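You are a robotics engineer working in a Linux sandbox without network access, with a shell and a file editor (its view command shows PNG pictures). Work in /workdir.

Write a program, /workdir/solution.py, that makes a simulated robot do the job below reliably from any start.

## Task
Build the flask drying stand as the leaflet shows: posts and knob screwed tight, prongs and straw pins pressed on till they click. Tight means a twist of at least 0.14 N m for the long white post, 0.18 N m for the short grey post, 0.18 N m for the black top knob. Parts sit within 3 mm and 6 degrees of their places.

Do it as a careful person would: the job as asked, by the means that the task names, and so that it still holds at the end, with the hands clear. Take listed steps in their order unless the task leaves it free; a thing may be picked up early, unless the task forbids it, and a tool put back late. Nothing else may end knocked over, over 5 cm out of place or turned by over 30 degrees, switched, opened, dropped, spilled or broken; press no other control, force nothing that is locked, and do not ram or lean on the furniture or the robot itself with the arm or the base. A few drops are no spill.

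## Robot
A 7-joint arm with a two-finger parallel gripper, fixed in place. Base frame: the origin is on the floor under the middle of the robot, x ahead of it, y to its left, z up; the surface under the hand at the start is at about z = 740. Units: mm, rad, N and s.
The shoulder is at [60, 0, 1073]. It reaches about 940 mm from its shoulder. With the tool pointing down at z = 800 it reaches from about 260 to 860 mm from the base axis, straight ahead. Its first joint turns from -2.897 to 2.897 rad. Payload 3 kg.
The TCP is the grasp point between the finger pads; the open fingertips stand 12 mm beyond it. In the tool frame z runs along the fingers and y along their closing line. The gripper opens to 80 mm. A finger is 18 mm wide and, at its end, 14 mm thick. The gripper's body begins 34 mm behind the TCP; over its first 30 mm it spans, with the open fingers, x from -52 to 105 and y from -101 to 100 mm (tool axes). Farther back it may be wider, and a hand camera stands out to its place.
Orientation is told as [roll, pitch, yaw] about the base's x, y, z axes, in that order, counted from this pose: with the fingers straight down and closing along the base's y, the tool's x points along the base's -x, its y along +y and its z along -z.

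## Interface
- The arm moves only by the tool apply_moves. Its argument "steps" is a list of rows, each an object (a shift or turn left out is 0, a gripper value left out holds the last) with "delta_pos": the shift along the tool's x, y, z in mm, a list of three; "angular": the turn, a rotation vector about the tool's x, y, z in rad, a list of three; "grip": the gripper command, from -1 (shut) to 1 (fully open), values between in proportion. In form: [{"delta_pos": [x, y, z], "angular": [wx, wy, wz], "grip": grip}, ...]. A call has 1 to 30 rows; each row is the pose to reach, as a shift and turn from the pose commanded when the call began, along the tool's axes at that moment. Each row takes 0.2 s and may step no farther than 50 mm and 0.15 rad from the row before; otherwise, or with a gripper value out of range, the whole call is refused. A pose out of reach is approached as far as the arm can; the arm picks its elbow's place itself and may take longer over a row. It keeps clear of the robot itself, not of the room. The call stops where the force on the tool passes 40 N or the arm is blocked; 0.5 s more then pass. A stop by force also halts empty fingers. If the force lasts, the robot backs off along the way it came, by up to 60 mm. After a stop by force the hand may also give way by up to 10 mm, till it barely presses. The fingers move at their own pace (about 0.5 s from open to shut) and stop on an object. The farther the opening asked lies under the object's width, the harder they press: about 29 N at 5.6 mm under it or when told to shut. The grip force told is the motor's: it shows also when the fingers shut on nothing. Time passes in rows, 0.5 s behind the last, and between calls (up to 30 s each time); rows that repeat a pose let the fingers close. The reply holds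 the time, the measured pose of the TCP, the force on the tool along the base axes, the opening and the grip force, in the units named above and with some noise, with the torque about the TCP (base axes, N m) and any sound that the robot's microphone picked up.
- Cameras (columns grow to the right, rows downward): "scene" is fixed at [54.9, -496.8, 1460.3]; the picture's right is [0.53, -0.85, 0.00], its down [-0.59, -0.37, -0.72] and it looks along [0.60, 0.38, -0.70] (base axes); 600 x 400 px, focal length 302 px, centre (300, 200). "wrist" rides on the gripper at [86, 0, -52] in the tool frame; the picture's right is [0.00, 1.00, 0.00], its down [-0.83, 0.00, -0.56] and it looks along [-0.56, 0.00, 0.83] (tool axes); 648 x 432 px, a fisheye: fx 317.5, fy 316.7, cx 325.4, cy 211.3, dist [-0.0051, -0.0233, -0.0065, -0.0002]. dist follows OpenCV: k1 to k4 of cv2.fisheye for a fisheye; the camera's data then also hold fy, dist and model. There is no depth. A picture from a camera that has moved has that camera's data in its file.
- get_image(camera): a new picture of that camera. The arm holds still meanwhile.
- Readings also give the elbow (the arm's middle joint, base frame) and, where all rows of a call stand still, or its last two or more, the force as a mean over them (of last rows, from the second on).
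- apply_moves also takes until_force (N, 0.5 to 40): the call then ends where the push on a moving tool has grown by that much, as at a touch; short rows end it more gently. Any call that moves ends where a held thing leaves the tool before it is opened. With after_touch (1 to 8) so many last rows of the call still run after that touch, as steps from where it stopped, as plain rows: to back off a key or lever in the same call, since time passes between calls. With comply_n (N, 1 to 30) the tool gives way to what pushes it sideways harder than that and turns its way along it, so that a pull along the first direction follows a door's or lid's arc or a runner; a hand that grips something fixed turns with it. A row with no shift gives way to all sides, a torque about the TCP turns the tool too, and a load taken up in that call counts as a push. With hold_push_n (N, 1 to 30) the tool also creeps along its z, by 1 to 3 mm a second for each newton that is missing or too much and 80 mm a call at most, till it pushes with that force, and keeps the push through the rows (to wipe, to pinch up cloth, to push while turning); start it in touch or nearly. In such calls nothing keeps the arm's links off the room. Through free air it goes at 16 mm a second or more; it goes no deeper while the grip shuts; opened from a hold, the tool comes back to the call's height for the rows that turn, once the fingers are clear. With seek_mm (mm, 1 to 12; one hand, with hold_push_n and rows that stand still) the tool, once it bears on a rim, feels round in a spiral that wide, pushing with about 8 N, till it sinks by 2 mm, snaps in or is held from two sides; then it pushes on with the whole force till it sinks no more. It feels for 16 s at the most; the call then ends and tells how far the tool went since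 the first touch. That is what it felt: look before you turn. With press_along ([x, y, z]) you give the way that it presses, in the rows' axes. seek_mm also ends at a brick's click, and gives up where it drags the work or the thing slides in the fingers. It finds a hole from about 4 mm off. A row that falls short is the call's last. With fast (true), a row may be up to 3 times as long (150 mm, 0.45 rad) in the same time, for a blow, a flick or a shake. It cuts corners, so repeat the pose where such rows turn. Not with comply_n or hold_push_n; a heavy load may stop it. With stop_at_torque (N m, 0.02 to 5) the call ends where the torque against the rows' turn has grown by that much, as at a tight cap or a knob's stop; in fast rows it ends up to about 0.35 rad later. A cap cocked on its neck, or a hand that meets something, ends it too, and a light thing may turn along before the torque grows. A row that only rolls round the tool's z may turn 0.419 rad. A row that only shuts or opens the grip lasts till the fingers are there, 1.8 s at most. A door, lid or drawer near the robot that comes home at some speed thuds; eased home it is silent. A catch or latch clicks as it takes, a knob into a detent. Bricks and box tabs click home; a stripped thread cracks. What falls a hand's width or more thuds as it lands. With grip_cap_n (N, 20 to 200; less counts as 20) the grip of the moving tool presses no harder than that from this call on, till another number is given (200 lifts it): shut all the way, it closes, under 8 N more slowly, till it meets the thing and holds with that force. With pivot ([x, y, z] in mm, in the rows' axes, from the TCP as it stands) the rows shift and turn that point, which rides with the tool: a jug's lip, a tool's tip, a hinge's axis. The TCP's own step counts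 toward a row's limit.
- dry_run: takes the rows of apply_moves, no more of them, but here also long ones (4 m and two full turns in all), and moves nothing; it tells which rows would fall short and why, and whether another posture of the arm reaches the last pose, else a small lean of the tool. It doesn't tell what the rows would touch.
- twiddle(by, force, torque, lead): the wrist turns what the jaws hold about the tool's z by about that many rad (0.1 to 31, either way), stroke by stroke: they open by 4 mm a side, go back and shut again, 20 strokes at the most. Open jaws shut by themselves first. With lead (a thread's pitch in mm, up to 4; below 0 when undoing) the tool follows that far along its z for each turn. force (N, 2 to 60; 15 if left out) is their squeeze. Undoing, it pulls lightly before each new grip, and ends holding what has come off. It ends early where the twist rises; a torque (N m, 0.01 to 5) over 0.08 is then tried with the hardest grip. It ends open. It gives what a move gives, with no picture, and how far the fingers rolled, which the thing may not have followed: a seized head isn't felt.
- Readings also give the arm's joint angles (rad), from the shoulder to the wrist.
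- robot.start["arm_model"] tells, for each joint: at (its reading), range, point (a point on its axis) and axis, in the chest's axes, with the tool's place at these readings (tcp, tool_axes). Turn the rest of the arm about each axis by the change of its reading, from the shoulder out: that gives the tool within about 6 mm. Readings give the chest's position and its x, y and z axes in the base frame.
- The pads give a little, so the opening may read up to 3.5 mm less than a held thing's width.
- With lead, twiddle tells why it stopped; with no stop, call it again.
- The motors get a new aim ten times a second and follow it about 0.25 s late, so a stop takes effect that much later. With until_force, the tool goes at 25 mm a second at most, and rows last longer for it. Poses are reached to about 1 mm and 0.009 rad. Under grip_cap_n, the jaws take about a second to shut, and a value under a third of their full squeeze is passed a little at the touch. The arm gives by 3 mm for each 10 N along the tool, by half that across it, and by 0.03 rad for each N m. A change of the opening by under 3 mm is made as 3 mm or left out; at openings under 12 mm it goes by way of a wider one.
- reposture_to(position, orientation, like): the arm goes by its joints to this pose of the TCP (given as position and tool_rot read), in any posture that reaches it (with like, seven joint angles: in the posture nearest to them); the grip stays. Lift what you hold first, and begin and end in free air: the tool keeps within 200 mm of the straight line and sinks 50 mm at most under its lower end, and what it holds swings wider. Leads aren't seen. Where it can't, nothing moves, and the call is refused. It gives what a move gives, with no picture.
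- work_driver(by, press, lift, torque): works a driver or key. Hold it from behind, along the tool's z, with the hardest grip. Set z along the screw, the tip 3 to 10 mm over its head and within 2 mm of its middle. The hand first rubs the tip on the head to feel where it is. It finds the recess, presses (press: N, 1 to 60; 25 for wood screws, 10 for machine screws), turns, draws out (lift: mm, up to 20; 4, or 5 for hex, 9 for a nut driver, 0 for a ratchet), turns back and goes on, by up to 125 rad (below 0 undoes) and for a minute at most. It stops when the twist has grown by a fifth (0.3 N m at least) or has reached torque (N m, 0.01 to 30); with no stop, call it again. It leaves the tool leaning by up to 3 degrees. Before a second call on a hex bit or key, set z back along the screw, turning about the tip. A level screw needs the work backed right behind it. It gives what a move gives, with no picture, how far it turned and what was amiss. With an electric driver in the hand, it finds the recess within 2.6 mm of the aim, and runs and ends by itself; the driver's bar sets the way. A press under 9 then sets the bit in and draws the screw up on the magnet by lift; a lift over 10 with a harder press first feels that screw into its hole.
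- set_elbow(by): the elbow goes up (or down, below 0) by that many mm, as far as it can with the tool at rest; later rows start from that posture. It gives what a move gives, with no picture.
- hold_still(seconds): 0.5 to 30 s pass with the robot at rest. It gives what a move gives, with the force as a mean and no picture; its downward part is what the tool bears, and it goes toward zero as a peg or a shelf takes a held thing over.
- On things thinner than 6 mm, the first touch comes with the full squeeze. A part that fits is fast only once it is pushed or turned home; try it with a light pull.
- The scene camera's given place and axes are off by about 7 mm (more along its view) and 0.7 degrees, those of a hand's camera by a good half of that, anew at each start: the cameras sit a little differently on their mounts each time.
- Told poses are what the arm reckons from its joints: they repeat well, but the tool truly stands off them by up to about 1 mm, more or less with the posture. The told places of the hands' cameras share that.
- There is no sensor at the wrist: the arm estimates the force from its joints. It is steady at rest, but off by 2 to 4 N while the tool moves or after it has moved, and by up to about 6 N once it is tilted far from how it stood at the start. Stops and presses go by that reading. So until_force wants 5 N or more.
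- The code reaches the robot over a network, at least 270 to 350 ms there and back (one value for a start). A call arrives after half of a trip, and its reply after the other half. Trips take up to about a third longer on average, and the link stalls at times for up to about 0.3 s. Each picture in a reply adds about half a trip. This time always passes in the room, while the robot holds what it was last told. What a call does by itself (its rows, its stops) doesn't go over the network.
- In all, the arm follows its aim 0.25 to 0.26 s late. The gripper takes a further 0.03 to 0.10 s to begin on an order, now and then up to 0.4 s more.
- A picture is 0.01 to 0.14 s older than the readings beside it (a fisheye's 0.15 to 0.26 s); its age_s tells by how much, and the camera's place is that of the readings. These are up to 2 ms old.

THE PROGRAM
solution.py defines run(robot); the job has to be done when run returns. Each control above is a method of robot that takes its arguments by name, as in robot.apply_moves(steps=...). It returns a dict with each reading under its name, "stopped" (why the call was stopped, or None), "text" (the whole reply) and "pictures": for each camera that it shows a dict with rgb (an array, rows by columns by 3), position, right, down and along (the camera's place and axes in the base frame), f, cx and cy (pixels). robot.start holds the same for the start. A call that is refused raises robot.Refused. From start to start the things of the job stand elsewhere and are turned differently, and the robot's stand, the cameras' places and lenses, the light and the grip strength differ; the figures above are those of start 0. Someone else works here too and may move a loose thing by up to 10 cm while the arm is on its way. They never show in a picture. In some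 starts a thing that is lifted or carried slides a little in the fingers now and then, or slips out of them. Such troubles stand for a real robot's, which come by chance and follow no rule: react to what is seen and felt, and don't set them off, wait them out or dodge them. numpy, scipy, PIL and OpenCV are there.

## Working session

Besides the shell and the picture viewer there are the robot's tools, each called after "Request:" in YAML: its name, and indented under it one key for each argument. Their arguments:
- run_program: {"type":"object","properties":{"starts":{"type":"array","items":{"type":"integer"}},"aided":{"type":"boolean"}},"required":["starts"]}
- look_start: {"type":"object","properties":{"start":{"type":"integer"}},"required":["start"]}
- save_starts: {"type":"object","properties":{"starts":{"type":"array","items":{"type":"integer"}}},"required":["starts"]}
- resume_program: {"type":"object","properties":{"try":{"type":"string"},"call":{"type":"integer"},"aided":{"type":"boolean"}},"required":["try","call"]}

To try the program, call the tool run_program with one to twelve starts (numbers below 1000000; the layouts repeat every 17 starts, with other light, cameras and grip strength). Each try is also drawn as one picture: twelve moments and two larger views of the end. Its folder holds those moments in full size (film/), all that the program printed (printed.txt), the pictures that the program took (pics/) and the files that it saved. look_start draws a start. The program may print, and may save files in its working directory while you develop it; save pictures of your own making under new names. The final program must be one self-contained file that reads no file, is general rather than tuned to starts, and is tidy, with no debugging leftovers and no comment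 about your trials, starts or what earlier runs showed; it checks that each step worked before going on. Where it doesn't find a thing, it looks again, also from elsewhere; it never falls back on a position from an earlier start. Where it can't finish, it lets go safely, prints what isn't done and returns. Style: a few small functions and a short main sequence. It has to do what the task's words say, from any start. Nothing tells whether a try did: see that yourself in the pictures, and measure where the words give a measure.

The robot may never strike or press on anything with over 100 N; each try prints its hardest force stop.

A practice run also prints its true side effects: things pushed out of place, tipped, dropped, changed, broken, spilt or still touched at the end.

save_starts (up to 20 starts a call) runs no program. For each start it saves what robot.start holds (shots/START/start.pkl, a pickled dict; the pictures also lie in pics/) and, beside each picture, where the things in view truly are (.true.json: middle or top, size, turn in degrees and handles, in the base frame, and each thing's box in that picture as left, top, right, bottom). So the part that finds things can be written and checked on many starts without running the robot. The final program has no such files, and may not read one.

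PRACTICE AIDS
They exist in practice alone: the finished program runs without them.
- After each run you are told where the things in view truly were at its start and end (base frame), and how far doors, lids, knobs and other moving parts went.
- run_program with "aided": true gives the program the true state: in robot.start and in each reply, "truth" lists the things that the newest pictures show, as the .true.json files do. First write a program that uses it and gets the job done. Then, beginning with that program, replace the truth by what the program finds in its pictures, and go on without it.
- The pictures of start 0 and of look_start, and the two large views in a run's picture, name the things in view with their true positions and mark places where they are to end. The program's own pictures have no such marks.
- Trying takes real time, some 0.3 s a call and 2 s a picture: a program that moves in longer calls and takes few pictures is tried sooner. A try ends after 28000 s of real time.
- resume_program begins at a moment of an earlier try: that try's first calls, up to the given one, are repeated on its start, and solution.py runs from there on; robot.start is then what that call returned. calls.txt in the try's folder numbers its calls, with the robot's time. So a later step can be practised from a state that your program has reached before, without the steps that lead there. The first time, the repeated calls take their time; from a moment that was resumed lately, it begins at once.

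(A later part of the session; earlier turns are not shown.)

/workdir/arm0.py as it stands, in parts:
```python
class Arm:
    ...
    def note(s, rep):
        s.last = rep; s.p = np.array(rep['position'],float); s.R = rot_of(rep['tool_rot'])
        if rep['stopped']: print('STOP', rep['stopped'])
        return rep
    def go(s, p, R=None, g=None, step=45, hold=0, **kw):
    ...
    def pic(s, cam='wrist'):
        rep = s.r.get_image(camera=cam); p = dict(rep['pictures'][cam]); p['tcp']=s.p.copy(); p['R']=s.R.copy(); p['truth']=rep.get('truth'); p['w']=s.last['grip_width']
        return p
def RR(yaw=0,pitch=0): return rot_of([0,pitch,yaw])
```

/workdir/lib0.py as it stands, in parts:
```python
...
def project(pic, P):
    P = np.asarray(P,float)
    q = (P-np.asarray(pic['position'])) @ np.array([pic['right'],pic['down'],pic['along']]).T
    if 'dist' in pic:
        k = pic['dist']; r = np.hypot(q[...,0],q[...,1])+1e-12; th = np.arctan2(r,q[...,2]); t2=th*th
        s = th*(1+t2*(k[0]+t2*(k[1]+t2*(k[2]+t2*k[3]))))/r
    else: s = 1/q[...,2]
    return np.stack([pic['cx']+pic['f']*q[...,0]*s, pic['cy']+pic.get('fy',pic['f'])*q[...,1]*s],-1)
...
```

```bash
cd /workdir; cat > tmp/crop.py <<'E'
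import sys; sys.path.insert(0,'/workdir')
from lib0 import *
def virt(pic,t,half=60,n=360):
    # upright pinhole view aimed at t, +-half mm at t
    o=np.asarray(pic['position']); t=np.asarray(t,float); d=t-o; d/=np.linalg.norm(d)
    r=np.cross(d,[0,0,1.]); r/=np.linalg.norm(r); dn=np.cross(d,r)
    g=(np.arange(n)-(n-1)/2)*2*half/n
    P=t+g[None,:,None]*r+g[:,None,None]*dn
    uv=project(pic,P).astype(np.float32)
    return cv2.remap(pic['rgb'],uv[...,0],uv[...,1],cv2.INTER_CUBIC)
def grid(L,c):
    L=list(L)
    while len(L)%c: L.append(L[0]*0)
    return np.vstack([np.hstack(L[i:i+c]) for i in range(0,len(L),c)])
def save(n,im): cv2.imwrite('/workdir/tmp/'+n+'.png',im[...,::-1])
E
cd tmp; python3 -c "
from crop import *
P=pickle.load(open('../runs/005_start0/P.pkl','rb'))
T=[((501,343,750),100),((671,197,790),55),((781,181,776),55),((578,171,809),70),((539,-73,750),55),((365,-122,751),30),((650,-209,782),50),((742,-319,750),55),((624,-439,795),55),((487,-398,809),70)]
L=[virt(P[9+3*i+j],t,h) for j in range(3) for i,(t,h) in enumerate(T[:5])]; save('a',grid(L,5))
L=[virt(P[24+3*i+j],t,h) for j in range(3) for i,(t,h) in enumerate(T[5:])]; save('b',grid(L,5))
"
```

```text
(no output)
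```

View /workdir/tmp/a.png

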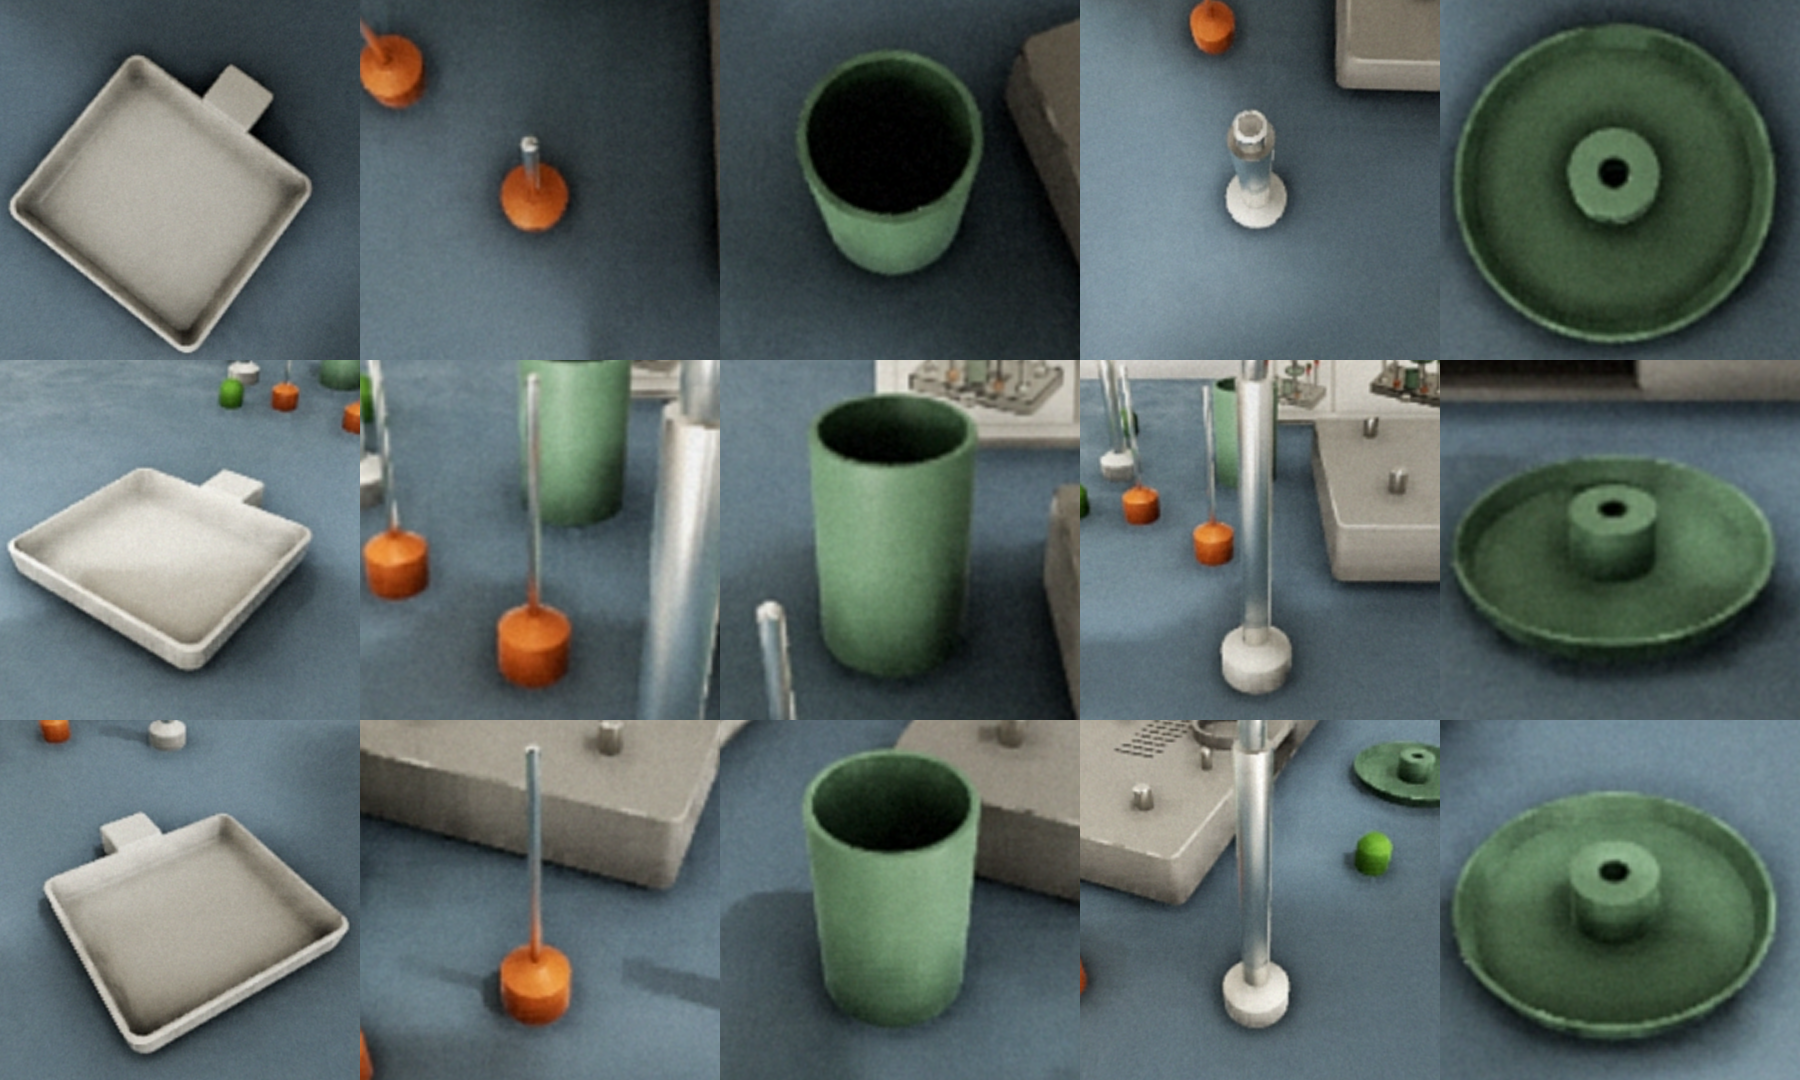

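View /workdir/tmp/b.png

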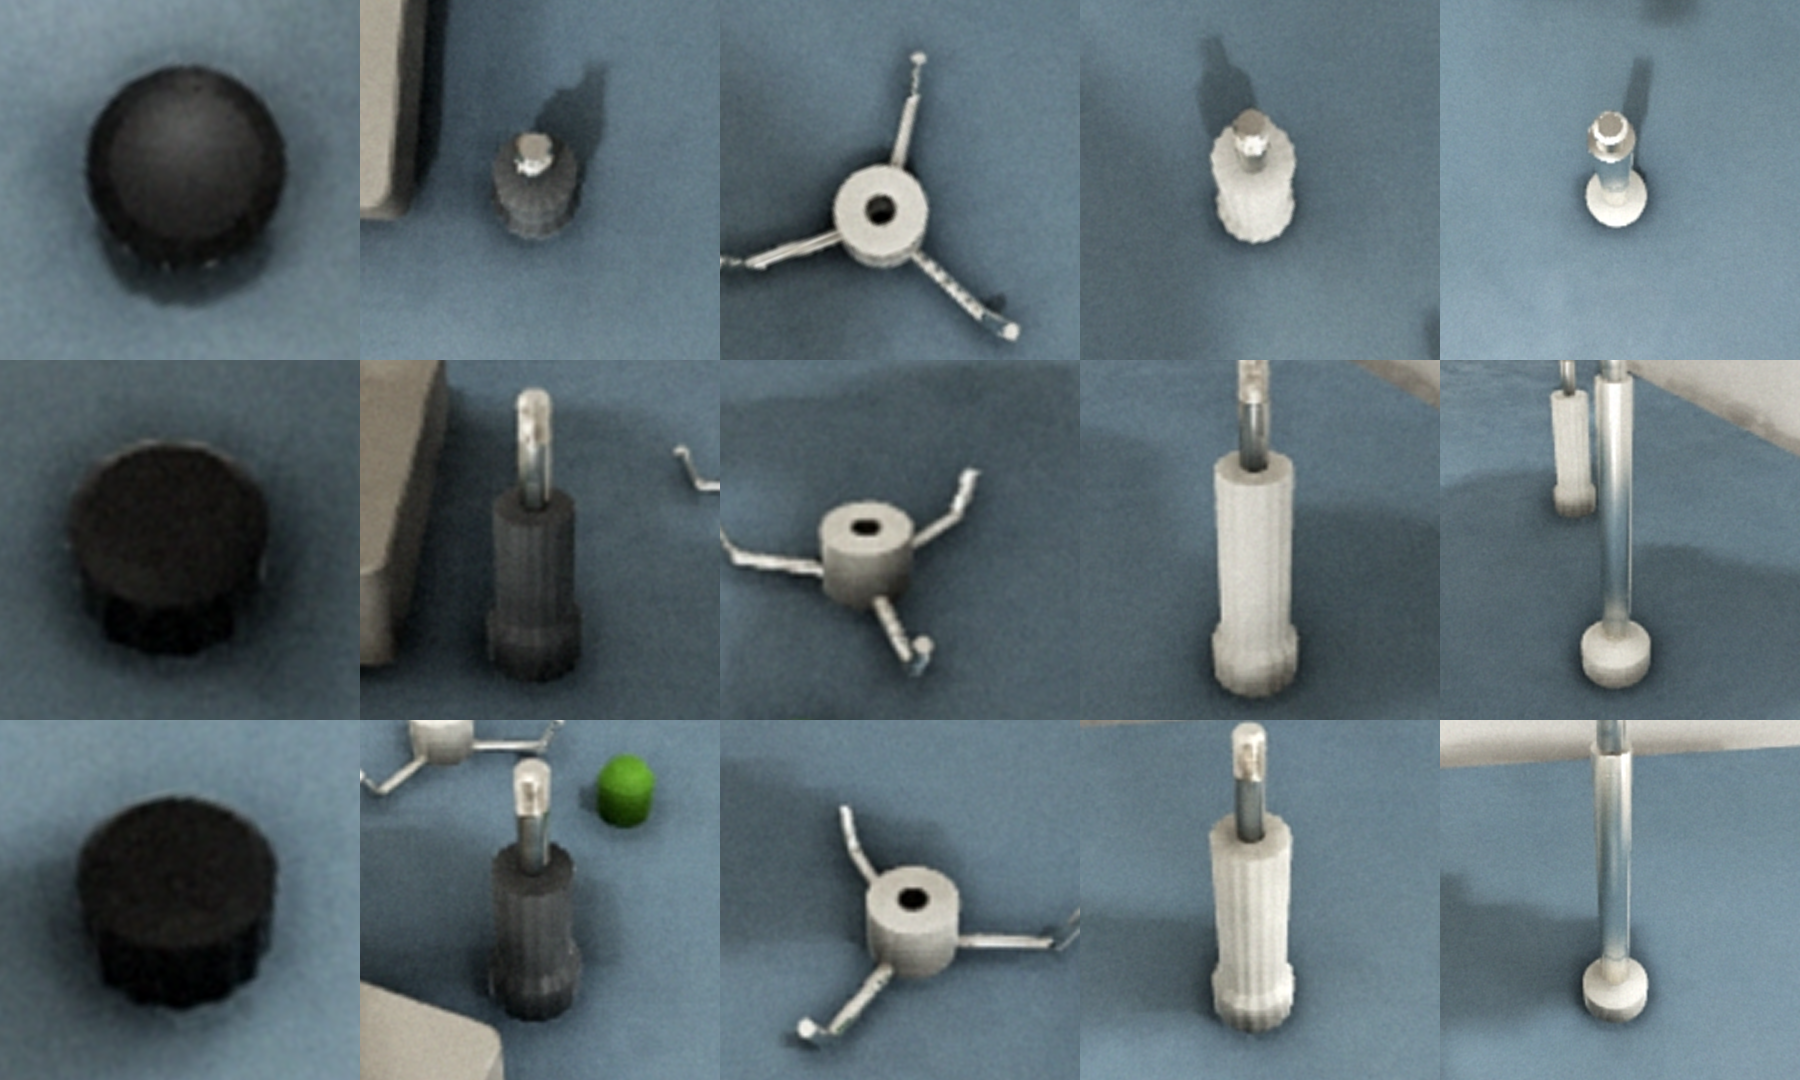

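```bash
cd /workdir/tmp; cat >> crop.py <<'E'
def ortho(pic,c,z,hx,hy,res,yaw=0):
    # rows: +x at top ; columns: +y at left
    u=np.arange(hx,-hx-1e-6,-res); v=np.arange(hy,-hy-1e-6,-res)
    U,V=np.meshgrid(u,v,indexing='ij'); cs,sn=np.cos(yaw),np.sin(yaw)
    P=np.stack([c[0]+cs*U-sn*V,c[1]+sn*U+cs*V,np.full_like(U,z)],-1)
    uv=project(pic,P).astype(np.float32)
    return cv2.remap(pic['rgb'],uv[...,0],uv[...,1],cv2.INTER_CUBIC)
E
python3 -c "
from crop import *
P=pickle.load(open('../runs/005_start0/P.pkl','rb'))
save('a',grid([ortho(p,(735,-50),775,100,150,0.5) for p in P[:9]],3))
for p in P[:9]:
    R=p['R']; print(np.round(R.T@(p['position']-p['tcp']),1), np.round(R.T@p['along'],4),np.round(R.T@p['right'],4),p['age_s'])
"
```

```text
[ 86.9  -0.2 -52.2] [-0.5628 -0.0009  0.8267] [-1.4e-03  1.0e+00  3.0e-04] 0.225
[ 86.7  -0.3 -52.5] [-5.630e-01 -6.000e-04  8.265e-01] [-8.e-04  1.e+00  2.e-04] 0.222
[ 86.3  -0.2 -52.3] [-5.605e-01 -3.000e-04  8.282e-01] [-7.e-04  1.e+00 -1.e-04] 0.23
[ 86.7  -0.7 -51.7] [-0.5599  0.0017  0.8286] [-7.0e-04  1.0e+00 -2.4e-03] 0.224
[ 86.8  -0.4 -52.1] [-5.615e-01 -2.000e-04  8.275e-01] [-0.0025  1.     -0.0013] 0.238
[ 87.    0.4 -52.3] [-5.634e-01 -5.000e-04  8.262e-01] [-1.7e-03  1.0e+00 -5.0e-04] 0.222
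[ 85.9  -0.9 -52.6] [-5.624e-01  2.000e-04  8.269e-01] [0.0022 1.     0.0015] 0.247
[ 85.8  -0.3 -52.4] [-5.631e-01  2.000e-04  8.264e-01] [1.1e-03 1.0e+00 6.0e-04] 0.241
[ 86.9  -0.4 -52.6] [-5.619e-01 -1.000e-04  8.272e-01] [3.e-04 1.e+00 2.e-04] 0.23
```

View /workdir/tmp/a.png

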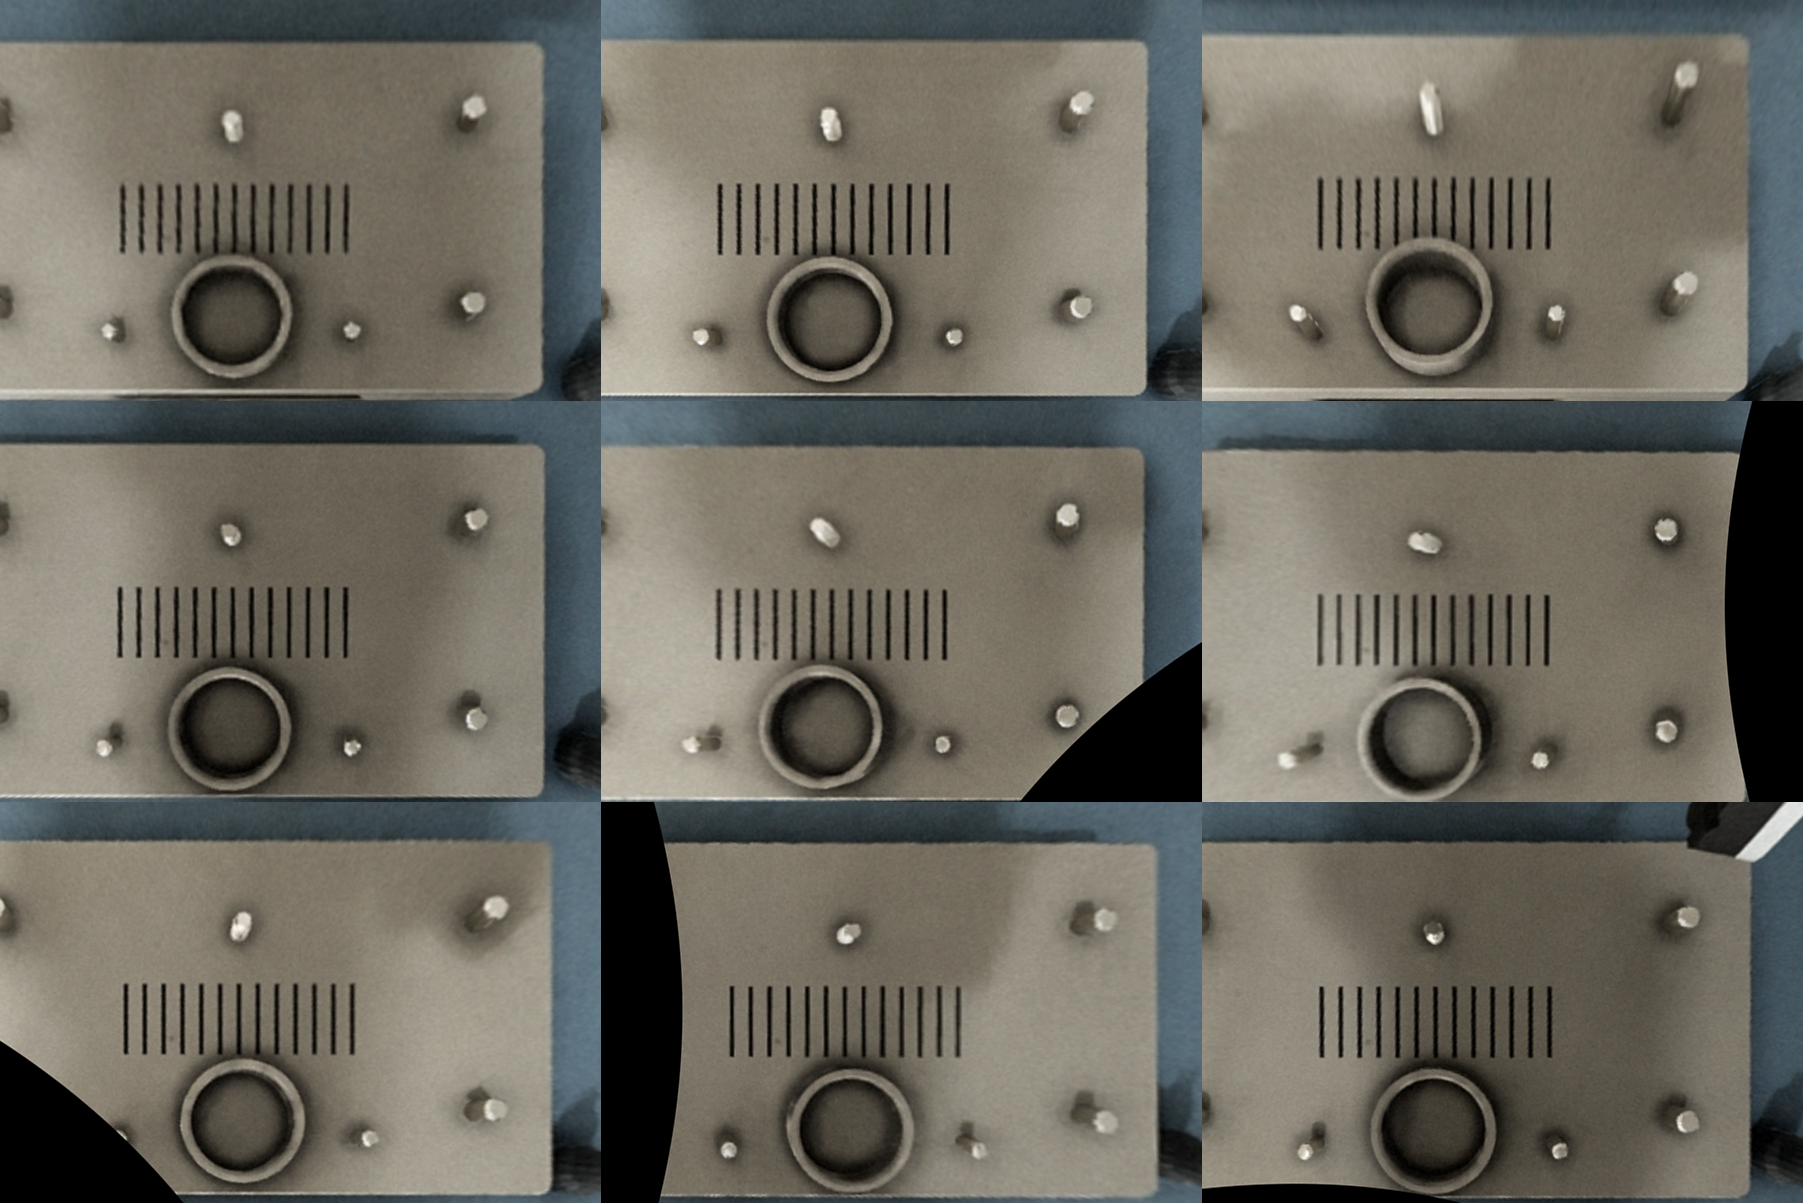

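```bash
cd /workdir/tmp; cat > ba.py <<'E'
from crop import *
from scipy.optimize import least_squares
from scipy import ndimage as ni
P=pickle.load(open('../runs/005_start0/P.pkl','rb'))
def corr(p,c):
    A=np.array([p['right'],p['down'],p['along']]).T
    U,_,Vt=np.linalg.svd(A); A=U@Vt
    q=dict(p); q['position']=p['position']+A@c[:3]; B=A@Rot.from_rotvec(c[3:6]).as_matrix()
    q['right'],q['down'],q['along']=B.T; return q
if __name__=='__main__':
  obs=[]
  res=0.25;c=(725,-16)
  for k,p in enumerate(P[:9]):
    o=ortho(p,c,775,30,75,res).astype(float).mean(2)
    bg=ni.grey_closing(o,size=(1,21)); d=1-o/bg
    prof=d[80:150].mean(0); 
    from scipy.signal import find_peaks
    pk,_=find_peaks(ni.gaussian_filter1d(prof,2),height=0.25,distance=20)
    assert len(pk)==13,(k,pk)
    for i,j in enumerate(pk):
        col=d[:,j-8:j+9].sum(1); lev=np.median(col[80:150])
        top=120
        while col[top]>lev/2: top-=1
        top=top+(lev/2-col[top])/(col[top+1]-col[top])
        bot=120
        while col[bot]>lev/2 and bot<len(col)-1: bot+=1
        bot=bot-(lev/2-col[bot])/(col[bot-1]-col[bot])
        rr=np.arange(int(top)+8,int(top)+110); w=np.clip(d[rr,j-10:j+11]-0.05,0,1); cc=(w*np.arange(j-10,j+11)).sum(1)/w.sum(1)
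        f=np.polyfit(rr,cc,1)
        for e,r in enumerate((top,bot)):
            if e==1 and 2<i<10: continue
            X=np.array([c[0]+30-r*res,c[1]+75-np.polyval(f,r)*res,775])
            obs.append((k,i,e,*project(p,X)))
  obs=np.array(obs)
  def model(x,i,e):
    u=(0.5-e)*x[4]; v=(6-i)*x[5]; cs,sn=np.cos(x[3]),np.sin(x[3])
    return np.stack([x[0]+cs*u-sn*v,x[1]+sn*u+cs*v,x[2]+0*u],-1)
  def f(x):
    r=[]
    for k in range(9):
        o=obs[obs[:,0]==k]; r.append(project(corr(P[k],x[6:]),model(x,o[:,1],o[:,2]))-o[:,3:])
    return np.concatenate(r).ravel()
  s=least_squares(f,[725,-16,775,0,35,9.4,0,0,0,0,0,0],loss='soft_l1',f_scale=0.3,x_scale=[1,1,1,.01,1,.1,1,1,1,.01,.01,.01])
  np.set_printoptions(suppress=True,precision=4)
  print(s.x, np.std(s.fun)); print(np.sqrt(np.diag(np.linalg.inv(s.jac.T@s.jac)))*0.3)
  r=s.fun.reshape(-1,2)
  for k in range(9): print(k,r[obs[:,0]==k].mean(0),r[obs[:,0]==k].std(0))
  np.save('cal0.npy',s.x)
E
python3 ba.py
```

```text
[723.5047 -20.1897 777.9948  -0.0014  33.578    8.9691  -3.3845  -2.6338
   6.4804  -0.0018   0.0048   0.0023] 0.22616395911305873
[0.0982 0.1158 0.1057 0.003  0.1272 0.0328 0.1596 0.1583 0.7209 0.0007
 0.0009 0.0028]
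0 [-0.0497  0.0642] [0.158  0.2958]
1 [0.0103 0.36  ] [0.0903 0.1097]
2 [-0.1797 -0.0981] [0.0844 0.1571]
3 [-0.3261  0.0695] [0.0802 0.1183]
4 [0.3693 0.0967] [0.1155 0.1306]
5 [ 0.1678 -0.0548] [0.1893 0.1366]
6 [ 0.2015 -0.1003] [0.0961 0.0681]
7 [ 0.0122 -0.1677] [0.1875 0.1318]
8 [-0.1324 -0.0919] [0.0622 0.1039]
```

```bash
cd /workdir/tmp; cat > m1.py <<'E'
from ba import *
x=np.load('cal0.npy'); Q=[corr(p,x[6:]) for p in P]
c=x[:2]
def ruled(o,hx,hy,res,step=10):
    o=o.copy()
    for u in range(-int(hx//step)*step,int(hx)+1,step):
        r=int(round((hx-u)/res)); o[min(r,len(o)-1),::3]=(255,0,0) if u%50==0 else (255,255,0); cv2.putText(o,str(u),(0,r-2),0,0.4,(255,0,0))
    for v in range(-int(hy//step)*step,int(hy)+1,step):
        r=int(round((hy-v)/res)); o[::3,min(r,o.shape[1]-1)]=(255,0,0) if v%50==0 else (255,255,0); cv2.putText(o,str(v),(r+2,12),0,0.35,(255,0,0))
    return o
if __name__=='__main__':
    O=np.array([ortho(Q[k],c,778,100,165,0.2,x[3]) for k in (0,1,2,3,4,6,8)])
    save('a',ruled(np.median(O,0).astype(np.uint8),100,165,0.2))
E
python3 m1.py
```

```text
(no output)
```

View /workdir/tmp/a.png

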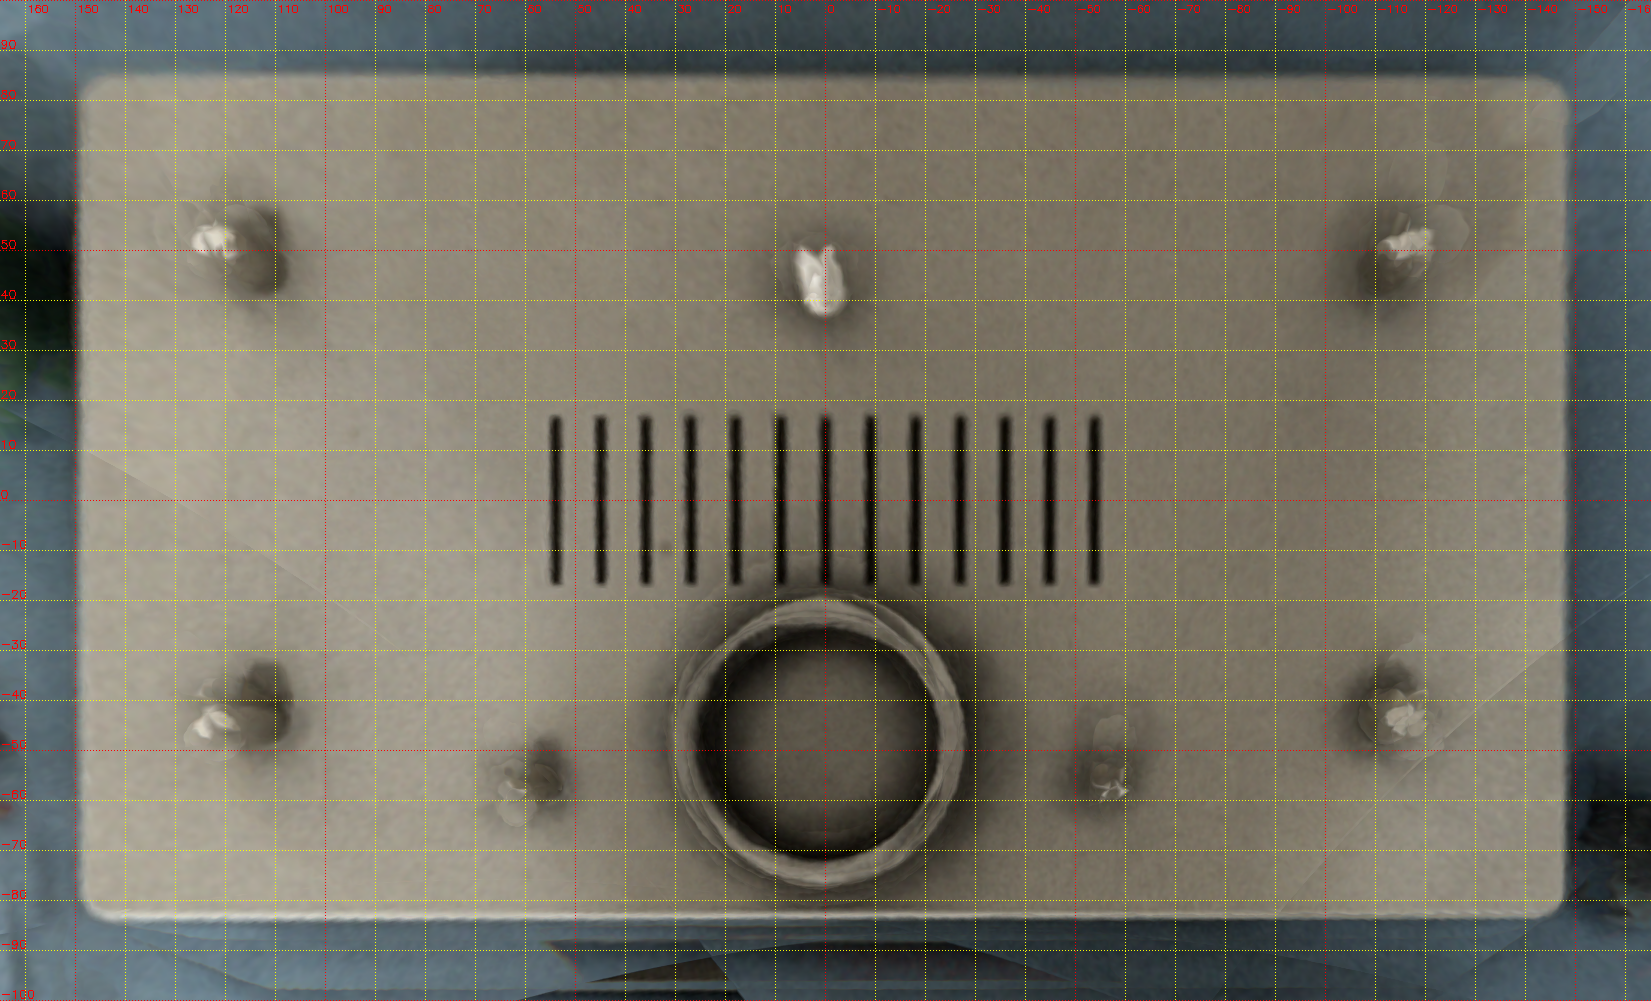

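```bash
cd /workdir/tmp; cat > m2.py <<'E'
from m1 import *
S=[(44,112),(44,-112),(-44,112),(-44,-112),(-56,56),(-56,-56),(41,0)]
rows=[]
for z in (788,790,792,794):
    L=[]
    for s in S:
        cs,sn=np.cos(x[3]),np.sin(x[3]); cc=c+np.array([cs*s[0]-sn*s[1],sn*s[0]+cs*s[1]])
        O=np.array([ortho(Q[k],cc,z,10,10,0.1,x[3]) for k in range(9)]).astype(float)
        o=np.median(O,0).astype(np.uint8).copy(); o[100,::3]=(255,0,0);o[::3,100]=(255,0,0); cv2.circle(o,(100,100),50,(255,255,0)); L.append(o)
    rows+=L
save('a',grid(rows,7))
def side(pic,t,hw,z0,z1,res):
    o=np.asarray(pic['position']); d=np.array([t[0]-o[0],t[1]-o[1],0]); d/=np.linalg.norm(d); r=np.cross(d,[0,0,1.])
    u=np.arange(-hw,hw+1e-6,res); z=np.arange(z1,z0-1e-6,-res)
    X=np.array([t[0],t[1],0])+u[None,:,None]*r+z[:,None,None]*np.array([0,0,1.])
    uv=project(pic,X).astype(np.float32); im=cv2.remap(pic['rgb'],uv[...,0],uv[...,1],cv2.INTER_CUBIC)
    for zz in range(int(np.ceil(z0/10))*10,int(z1),10):
        k=int(round((z1-zz)/res)); im[min(k,len(im)-1),::4]=(255,0,0); cv2.putText(im,str(zz-740),(0,k-2),0,0.35,(255,0,0))
    for uu in range(-int(hw//5)*5,int(hw),5): im[::4 if uu%10==0 else 10,int(round((uu+hw)/res))]=(255,255,0)
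    cv2.putText(im,'%.0f'%np.degrees(np.arctan2(o[2]-(z0+z1)/2,np.hypot(t[0]-o[0],t[1]-o[1]))),(30,12),0,0.4,(0,0,255))
    return im
P3=pickle.load(open('../runs/003_start0/P.pkl','rb')); Q3=[corr(p,x[6:]) for p in P3]
# front face
def face(pic,u0):
    v=np.arange(90,-90,-0.15); z=np.arange(790,735,-0.15)
    X=np.stack(np.broadcast_arrays(c[0]+u0-x[3]*v[None,:],c[1]+v[None,:]+x[3]*u0,z[:,None]),-1)
    uv=project(pic,X).astype(np.float32); im=cv2.remap(pic['rgb'],uv[...,0],uv[...,1],cv2.INTER_CUBIC)
    im=(255*(im/255.)**0.6).astype(np.uint8)
    for zz in range(740,790,5): k=int((790-zz)/0.15); im[k,::4]=(255,0,0); cv2.putText(im,str(zz-740),(0,k-2),0,0.35,(255,0,0))
    for vv in range(-80,90,10): k=int((90-vv)/0.15); im[::4,k]=(255,255,0); cv2.putText(im,str(vv),(k,10),0,0.35,(255,0,0))
    return im
save('b',np.vstack([face(Q3[13],-85),face(Q[22],-85),face(Q[2],-85)]))
E
python3 m2.py
```

```text
(no output)
```

View /workdir/tmp/a.png

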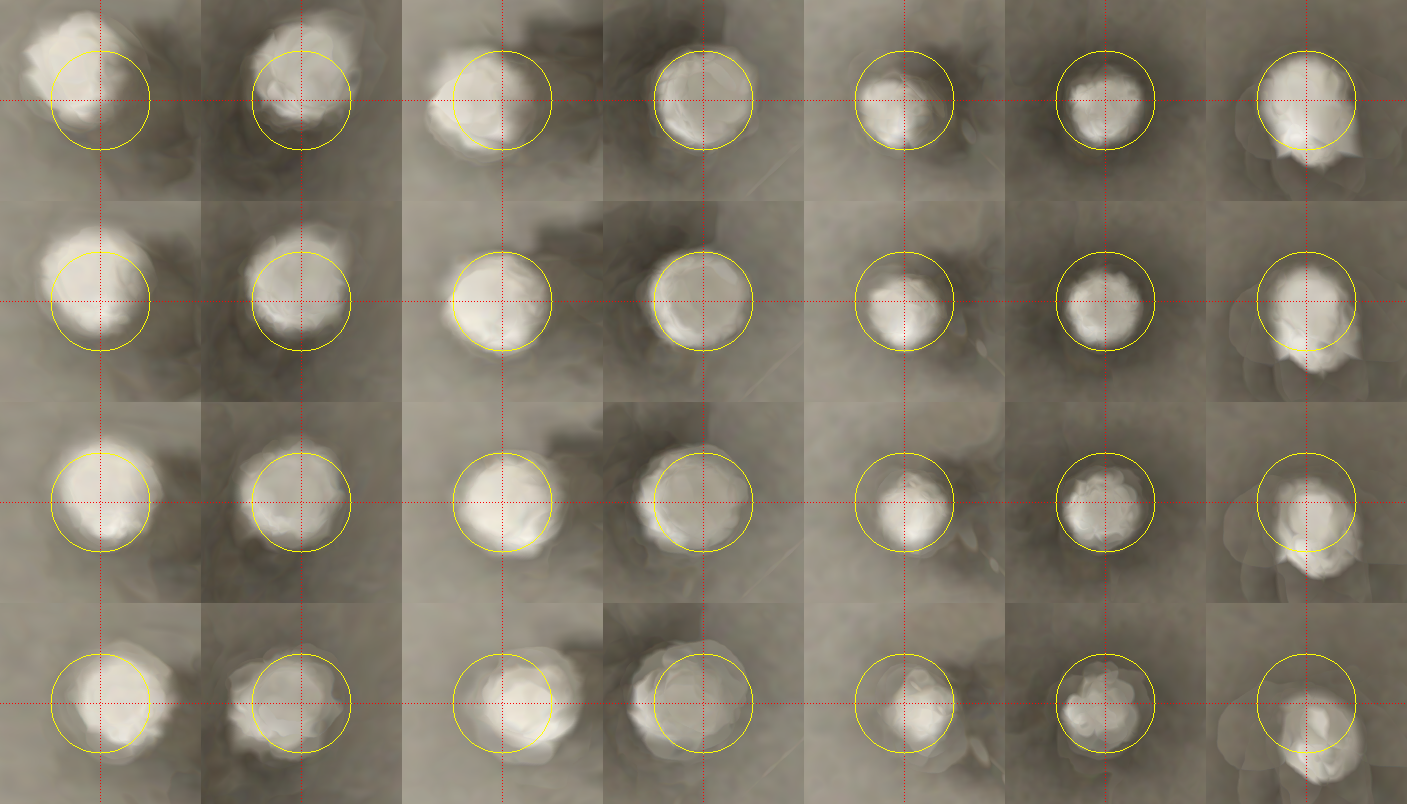

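View /workdir/tmp/b.png

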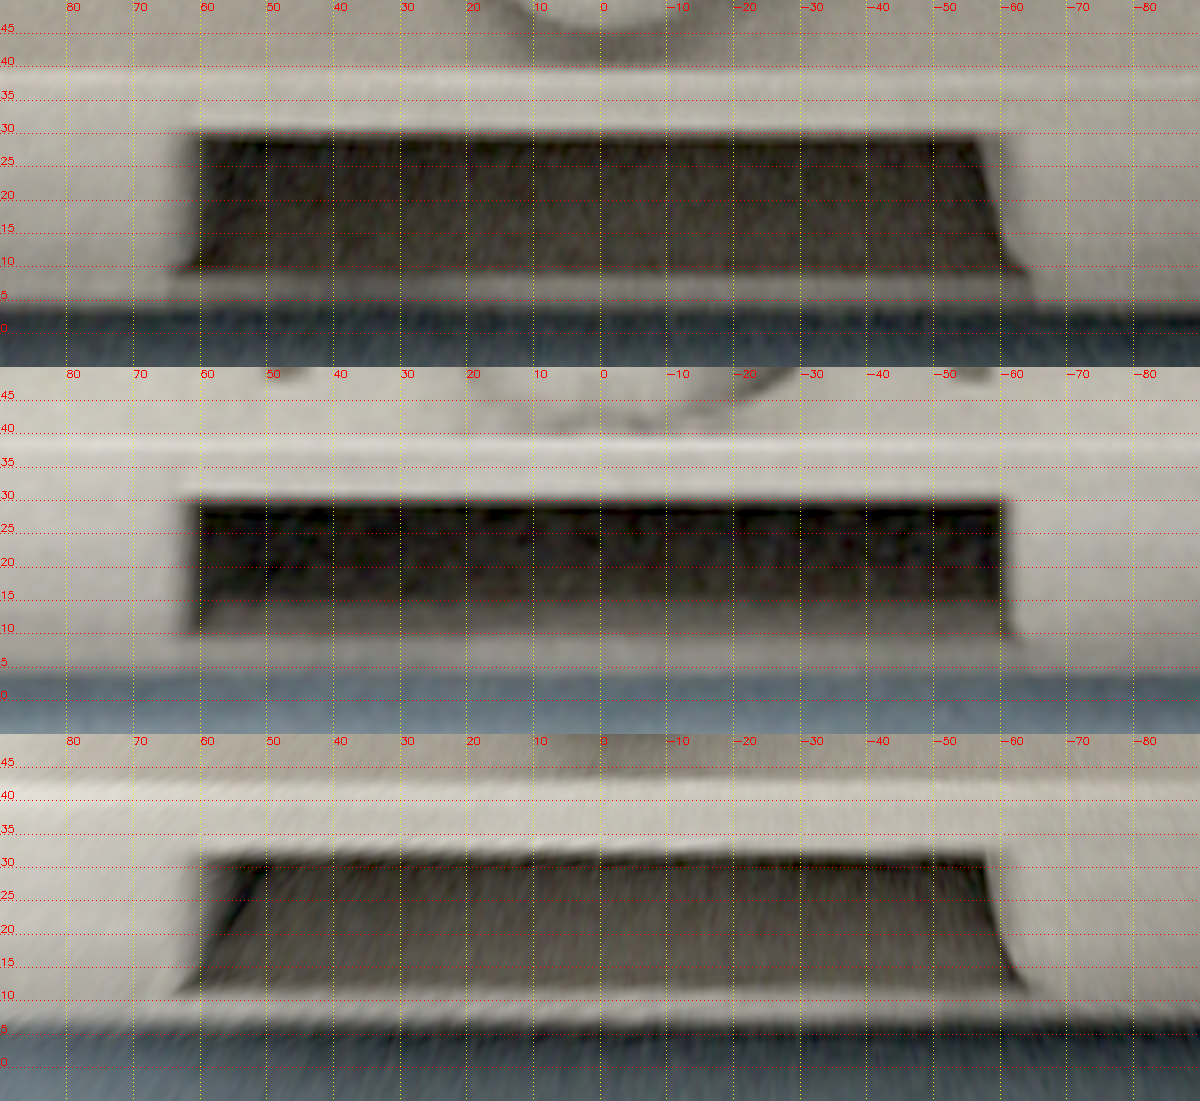

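```bash
cd /workdir/tmp; cat >> m2.py <<'E'
L=[]
for k,t in ((13,(671,197)),(16,(781,181)),(19,(578,171)),(37,(487,-398)),(34,(624,-439)),(28,(650,-209)),(25,(365,-122))):
    L.append(side(Q[k],t,25,730,890,0.2))
save('a',np.hstack(L))
L=[side(Q[22],(539,-73),55,725,785,0.2),side(Q[31],(742,-319),55,725,785,0.2),side(Q[22],(548,51),55,725,785,0.2)]
M=[ruled(ortho(Q[21],(539,-73),760,55,55,0.2),55,55,0.2),ruled(ortho(Q[30],(742,-319),760,55,55,0.2,np.radians(48)),55,55,0.2),ruled(ortho(Q[9],(501,343),758,82.5,82.5,0.3,np.radians(53)),82.5,82.5,0.3)]
save('b',np.vstack([np.hstack(L),np.hstack(M)]))
E
python3 m2.py
```

```text
(no output)
```

View /workdir/tmp/a.png

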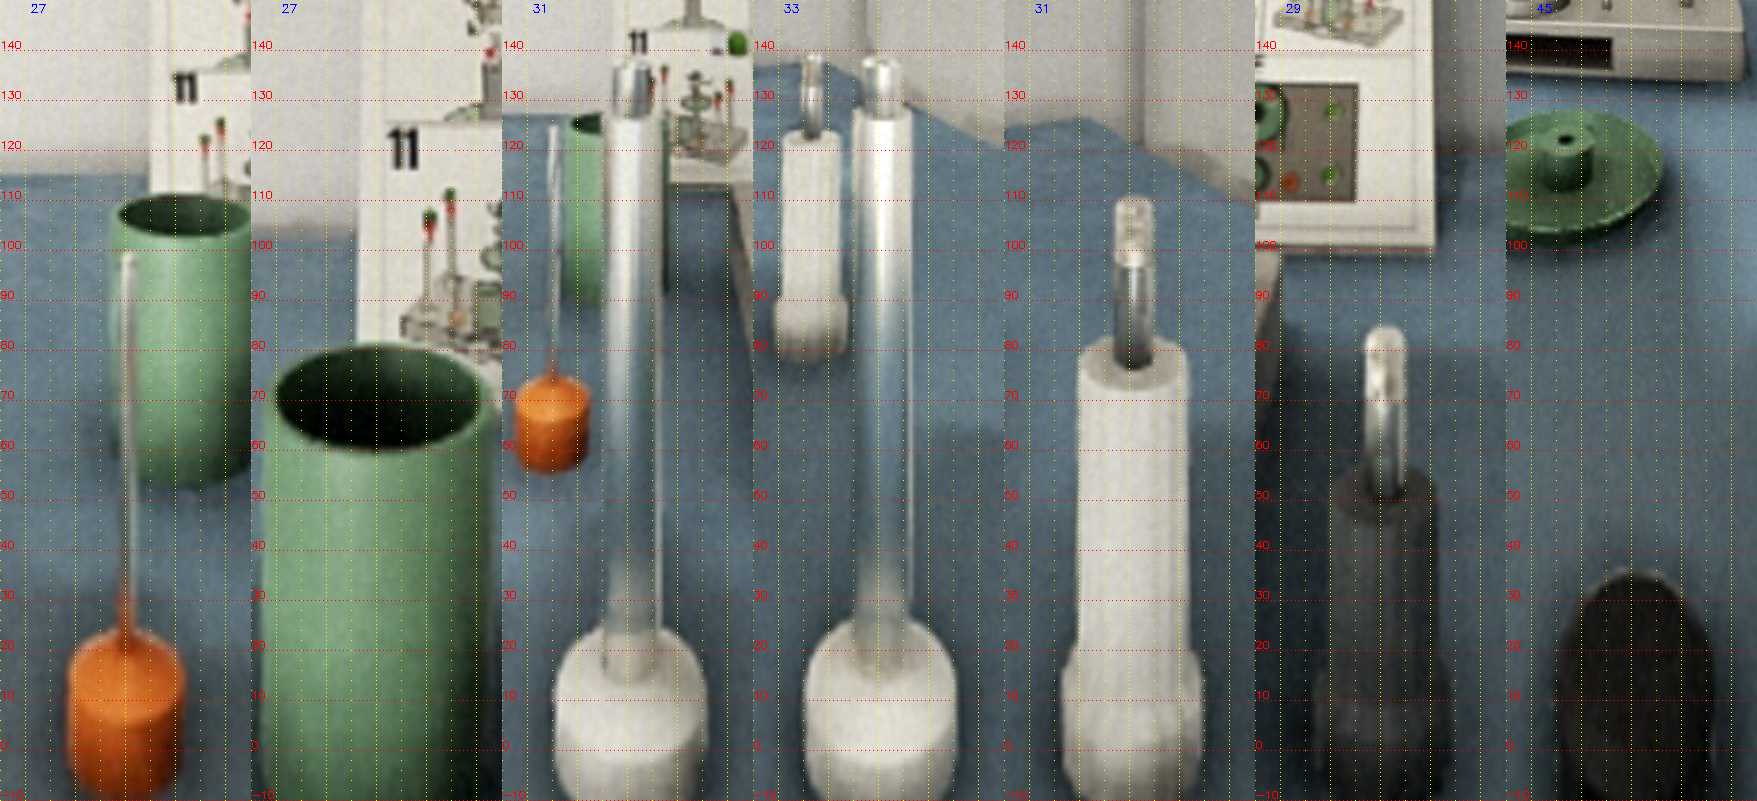

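View /workdir/tmp/b.png

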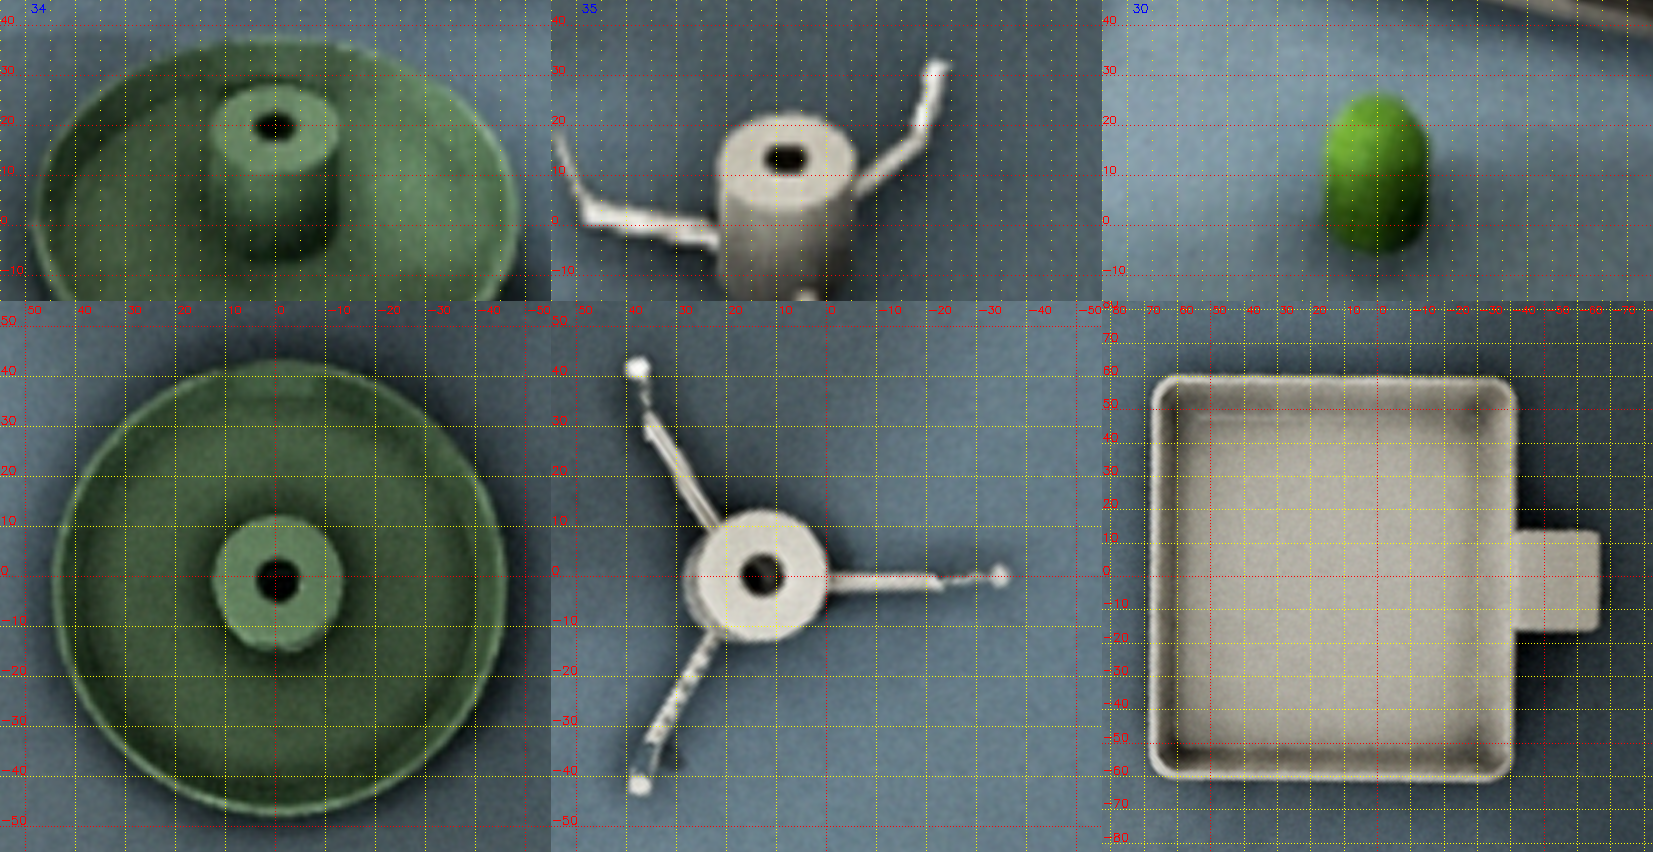

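```bash
cd /workdir; cat >> arm0.py <<'E'
def show(tag, r):
    print('--',tag,'t',r['time'],'p',r['position'],'rot',r['tool_rot'],'F',r['force'],'T',r['wrist_torque'],'w',r['grip_width'],r['grasp_force'],'stop',r['stopped'],'j',np.round(r['joint angles'],2).tolist())
    known=('time','position','tool_rot','force:','wrist_torque','grip_width','grasp_force','joint angles','elbow','joints allow','chest')
    for l in r['text'].split('\n'):
        if not l.startswith(known): print('      |',l)
    return r
def gw(w): return float(np.clip(w/40-1,-1,1))
def fine(a,p,R=None,**kw):
    R=a.R if R is None else R
    a.go(p,R,hold=2,**kw)
    for _ in range(3):
        if np.linalg.norm(a.p-p)<0.25 and Rot.from_matrix(a.R.T@R).magnitude()<0.004: break
        a.go(p,R,hold=2)
    return a.last
def rel(a,rows,**kw):
    st=[dict(delta_pos=list(map(float,r[:3])),angular=[0,0,float(r[3]) if len(r)>3 else 0],grip=a.g) for r in rows]
    return a.note(a.r.apply_moves(steps=st,**kw))
def grip(a,g,n=3,**kw):
    a.g=g; return rel(a,[(0,0,0)]*n,**kw)
def truth(a,name,cam='wrist'):
    for t in a.r.get_image(camera=cam).get('truth',[]):
        if name in t['name']: print('   TRUTH',{k:v for k,v in t.items() if k not in('box',)})
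def pick(a,xy,z,w,yaw=0,pitch=0,top=930):
    R=RR(yaw,pitch)
    a.go([a.p[0],a.p[1],max(a.p[2],top)])
    a.go([*xy,max(top,a.p[2])],R,g=gw(w)); fine(a,[*xy,z+40],R); a.pic()
    show('at',fine(a,[*xy,z],R))
    show('shut',grip(a,-1)); a.pic()
    show('lift',a.go([*xy,top],R,hold=2)); a.pic()
B=np.array([723.5,-20.2])
E
cat lib0.py arm0.py > solution.py; cat >> solution.py <<'E'
def run(robot):
    a = Arm(robot)
    a.go([600,-300,1000])
    show('e',a.note(robot.set_elbow(by=100)))
    pick(a,(624+2,-439),819,50,top=980)
    truth(a,'long')
    S=B+[40,0]
    a.go([*S,980]); show('above',fine(a,[*S,790+79+30])); truth(a,'long')
    show('above',fine(a,[*S,790+79+4])); truth(a,'long')
    show('down',rel(a,[(0,0,i) for i in range(1,21)],until_force=6)); truth(a,'long')
    show('still',a.note(robot.hold_still(seconds=1)))
    show('tw',a.note(robot.twiddle(by=6.28,lead=1.25,torque=0.2))); truth(a,'long')
    show('tw',a.note(robot.twiddle(by=31,lead=1.25,torque=0.2))); truth(a,'long')
    show('tw',a.note(robot.twiddle(by=31,lead=1.25,torque=0.2))); truth(a,'long')
    a.g=gw(50); a.go(a.p+[0,0,80]); truth(a,'long')
E
```

```text
(no output)
```

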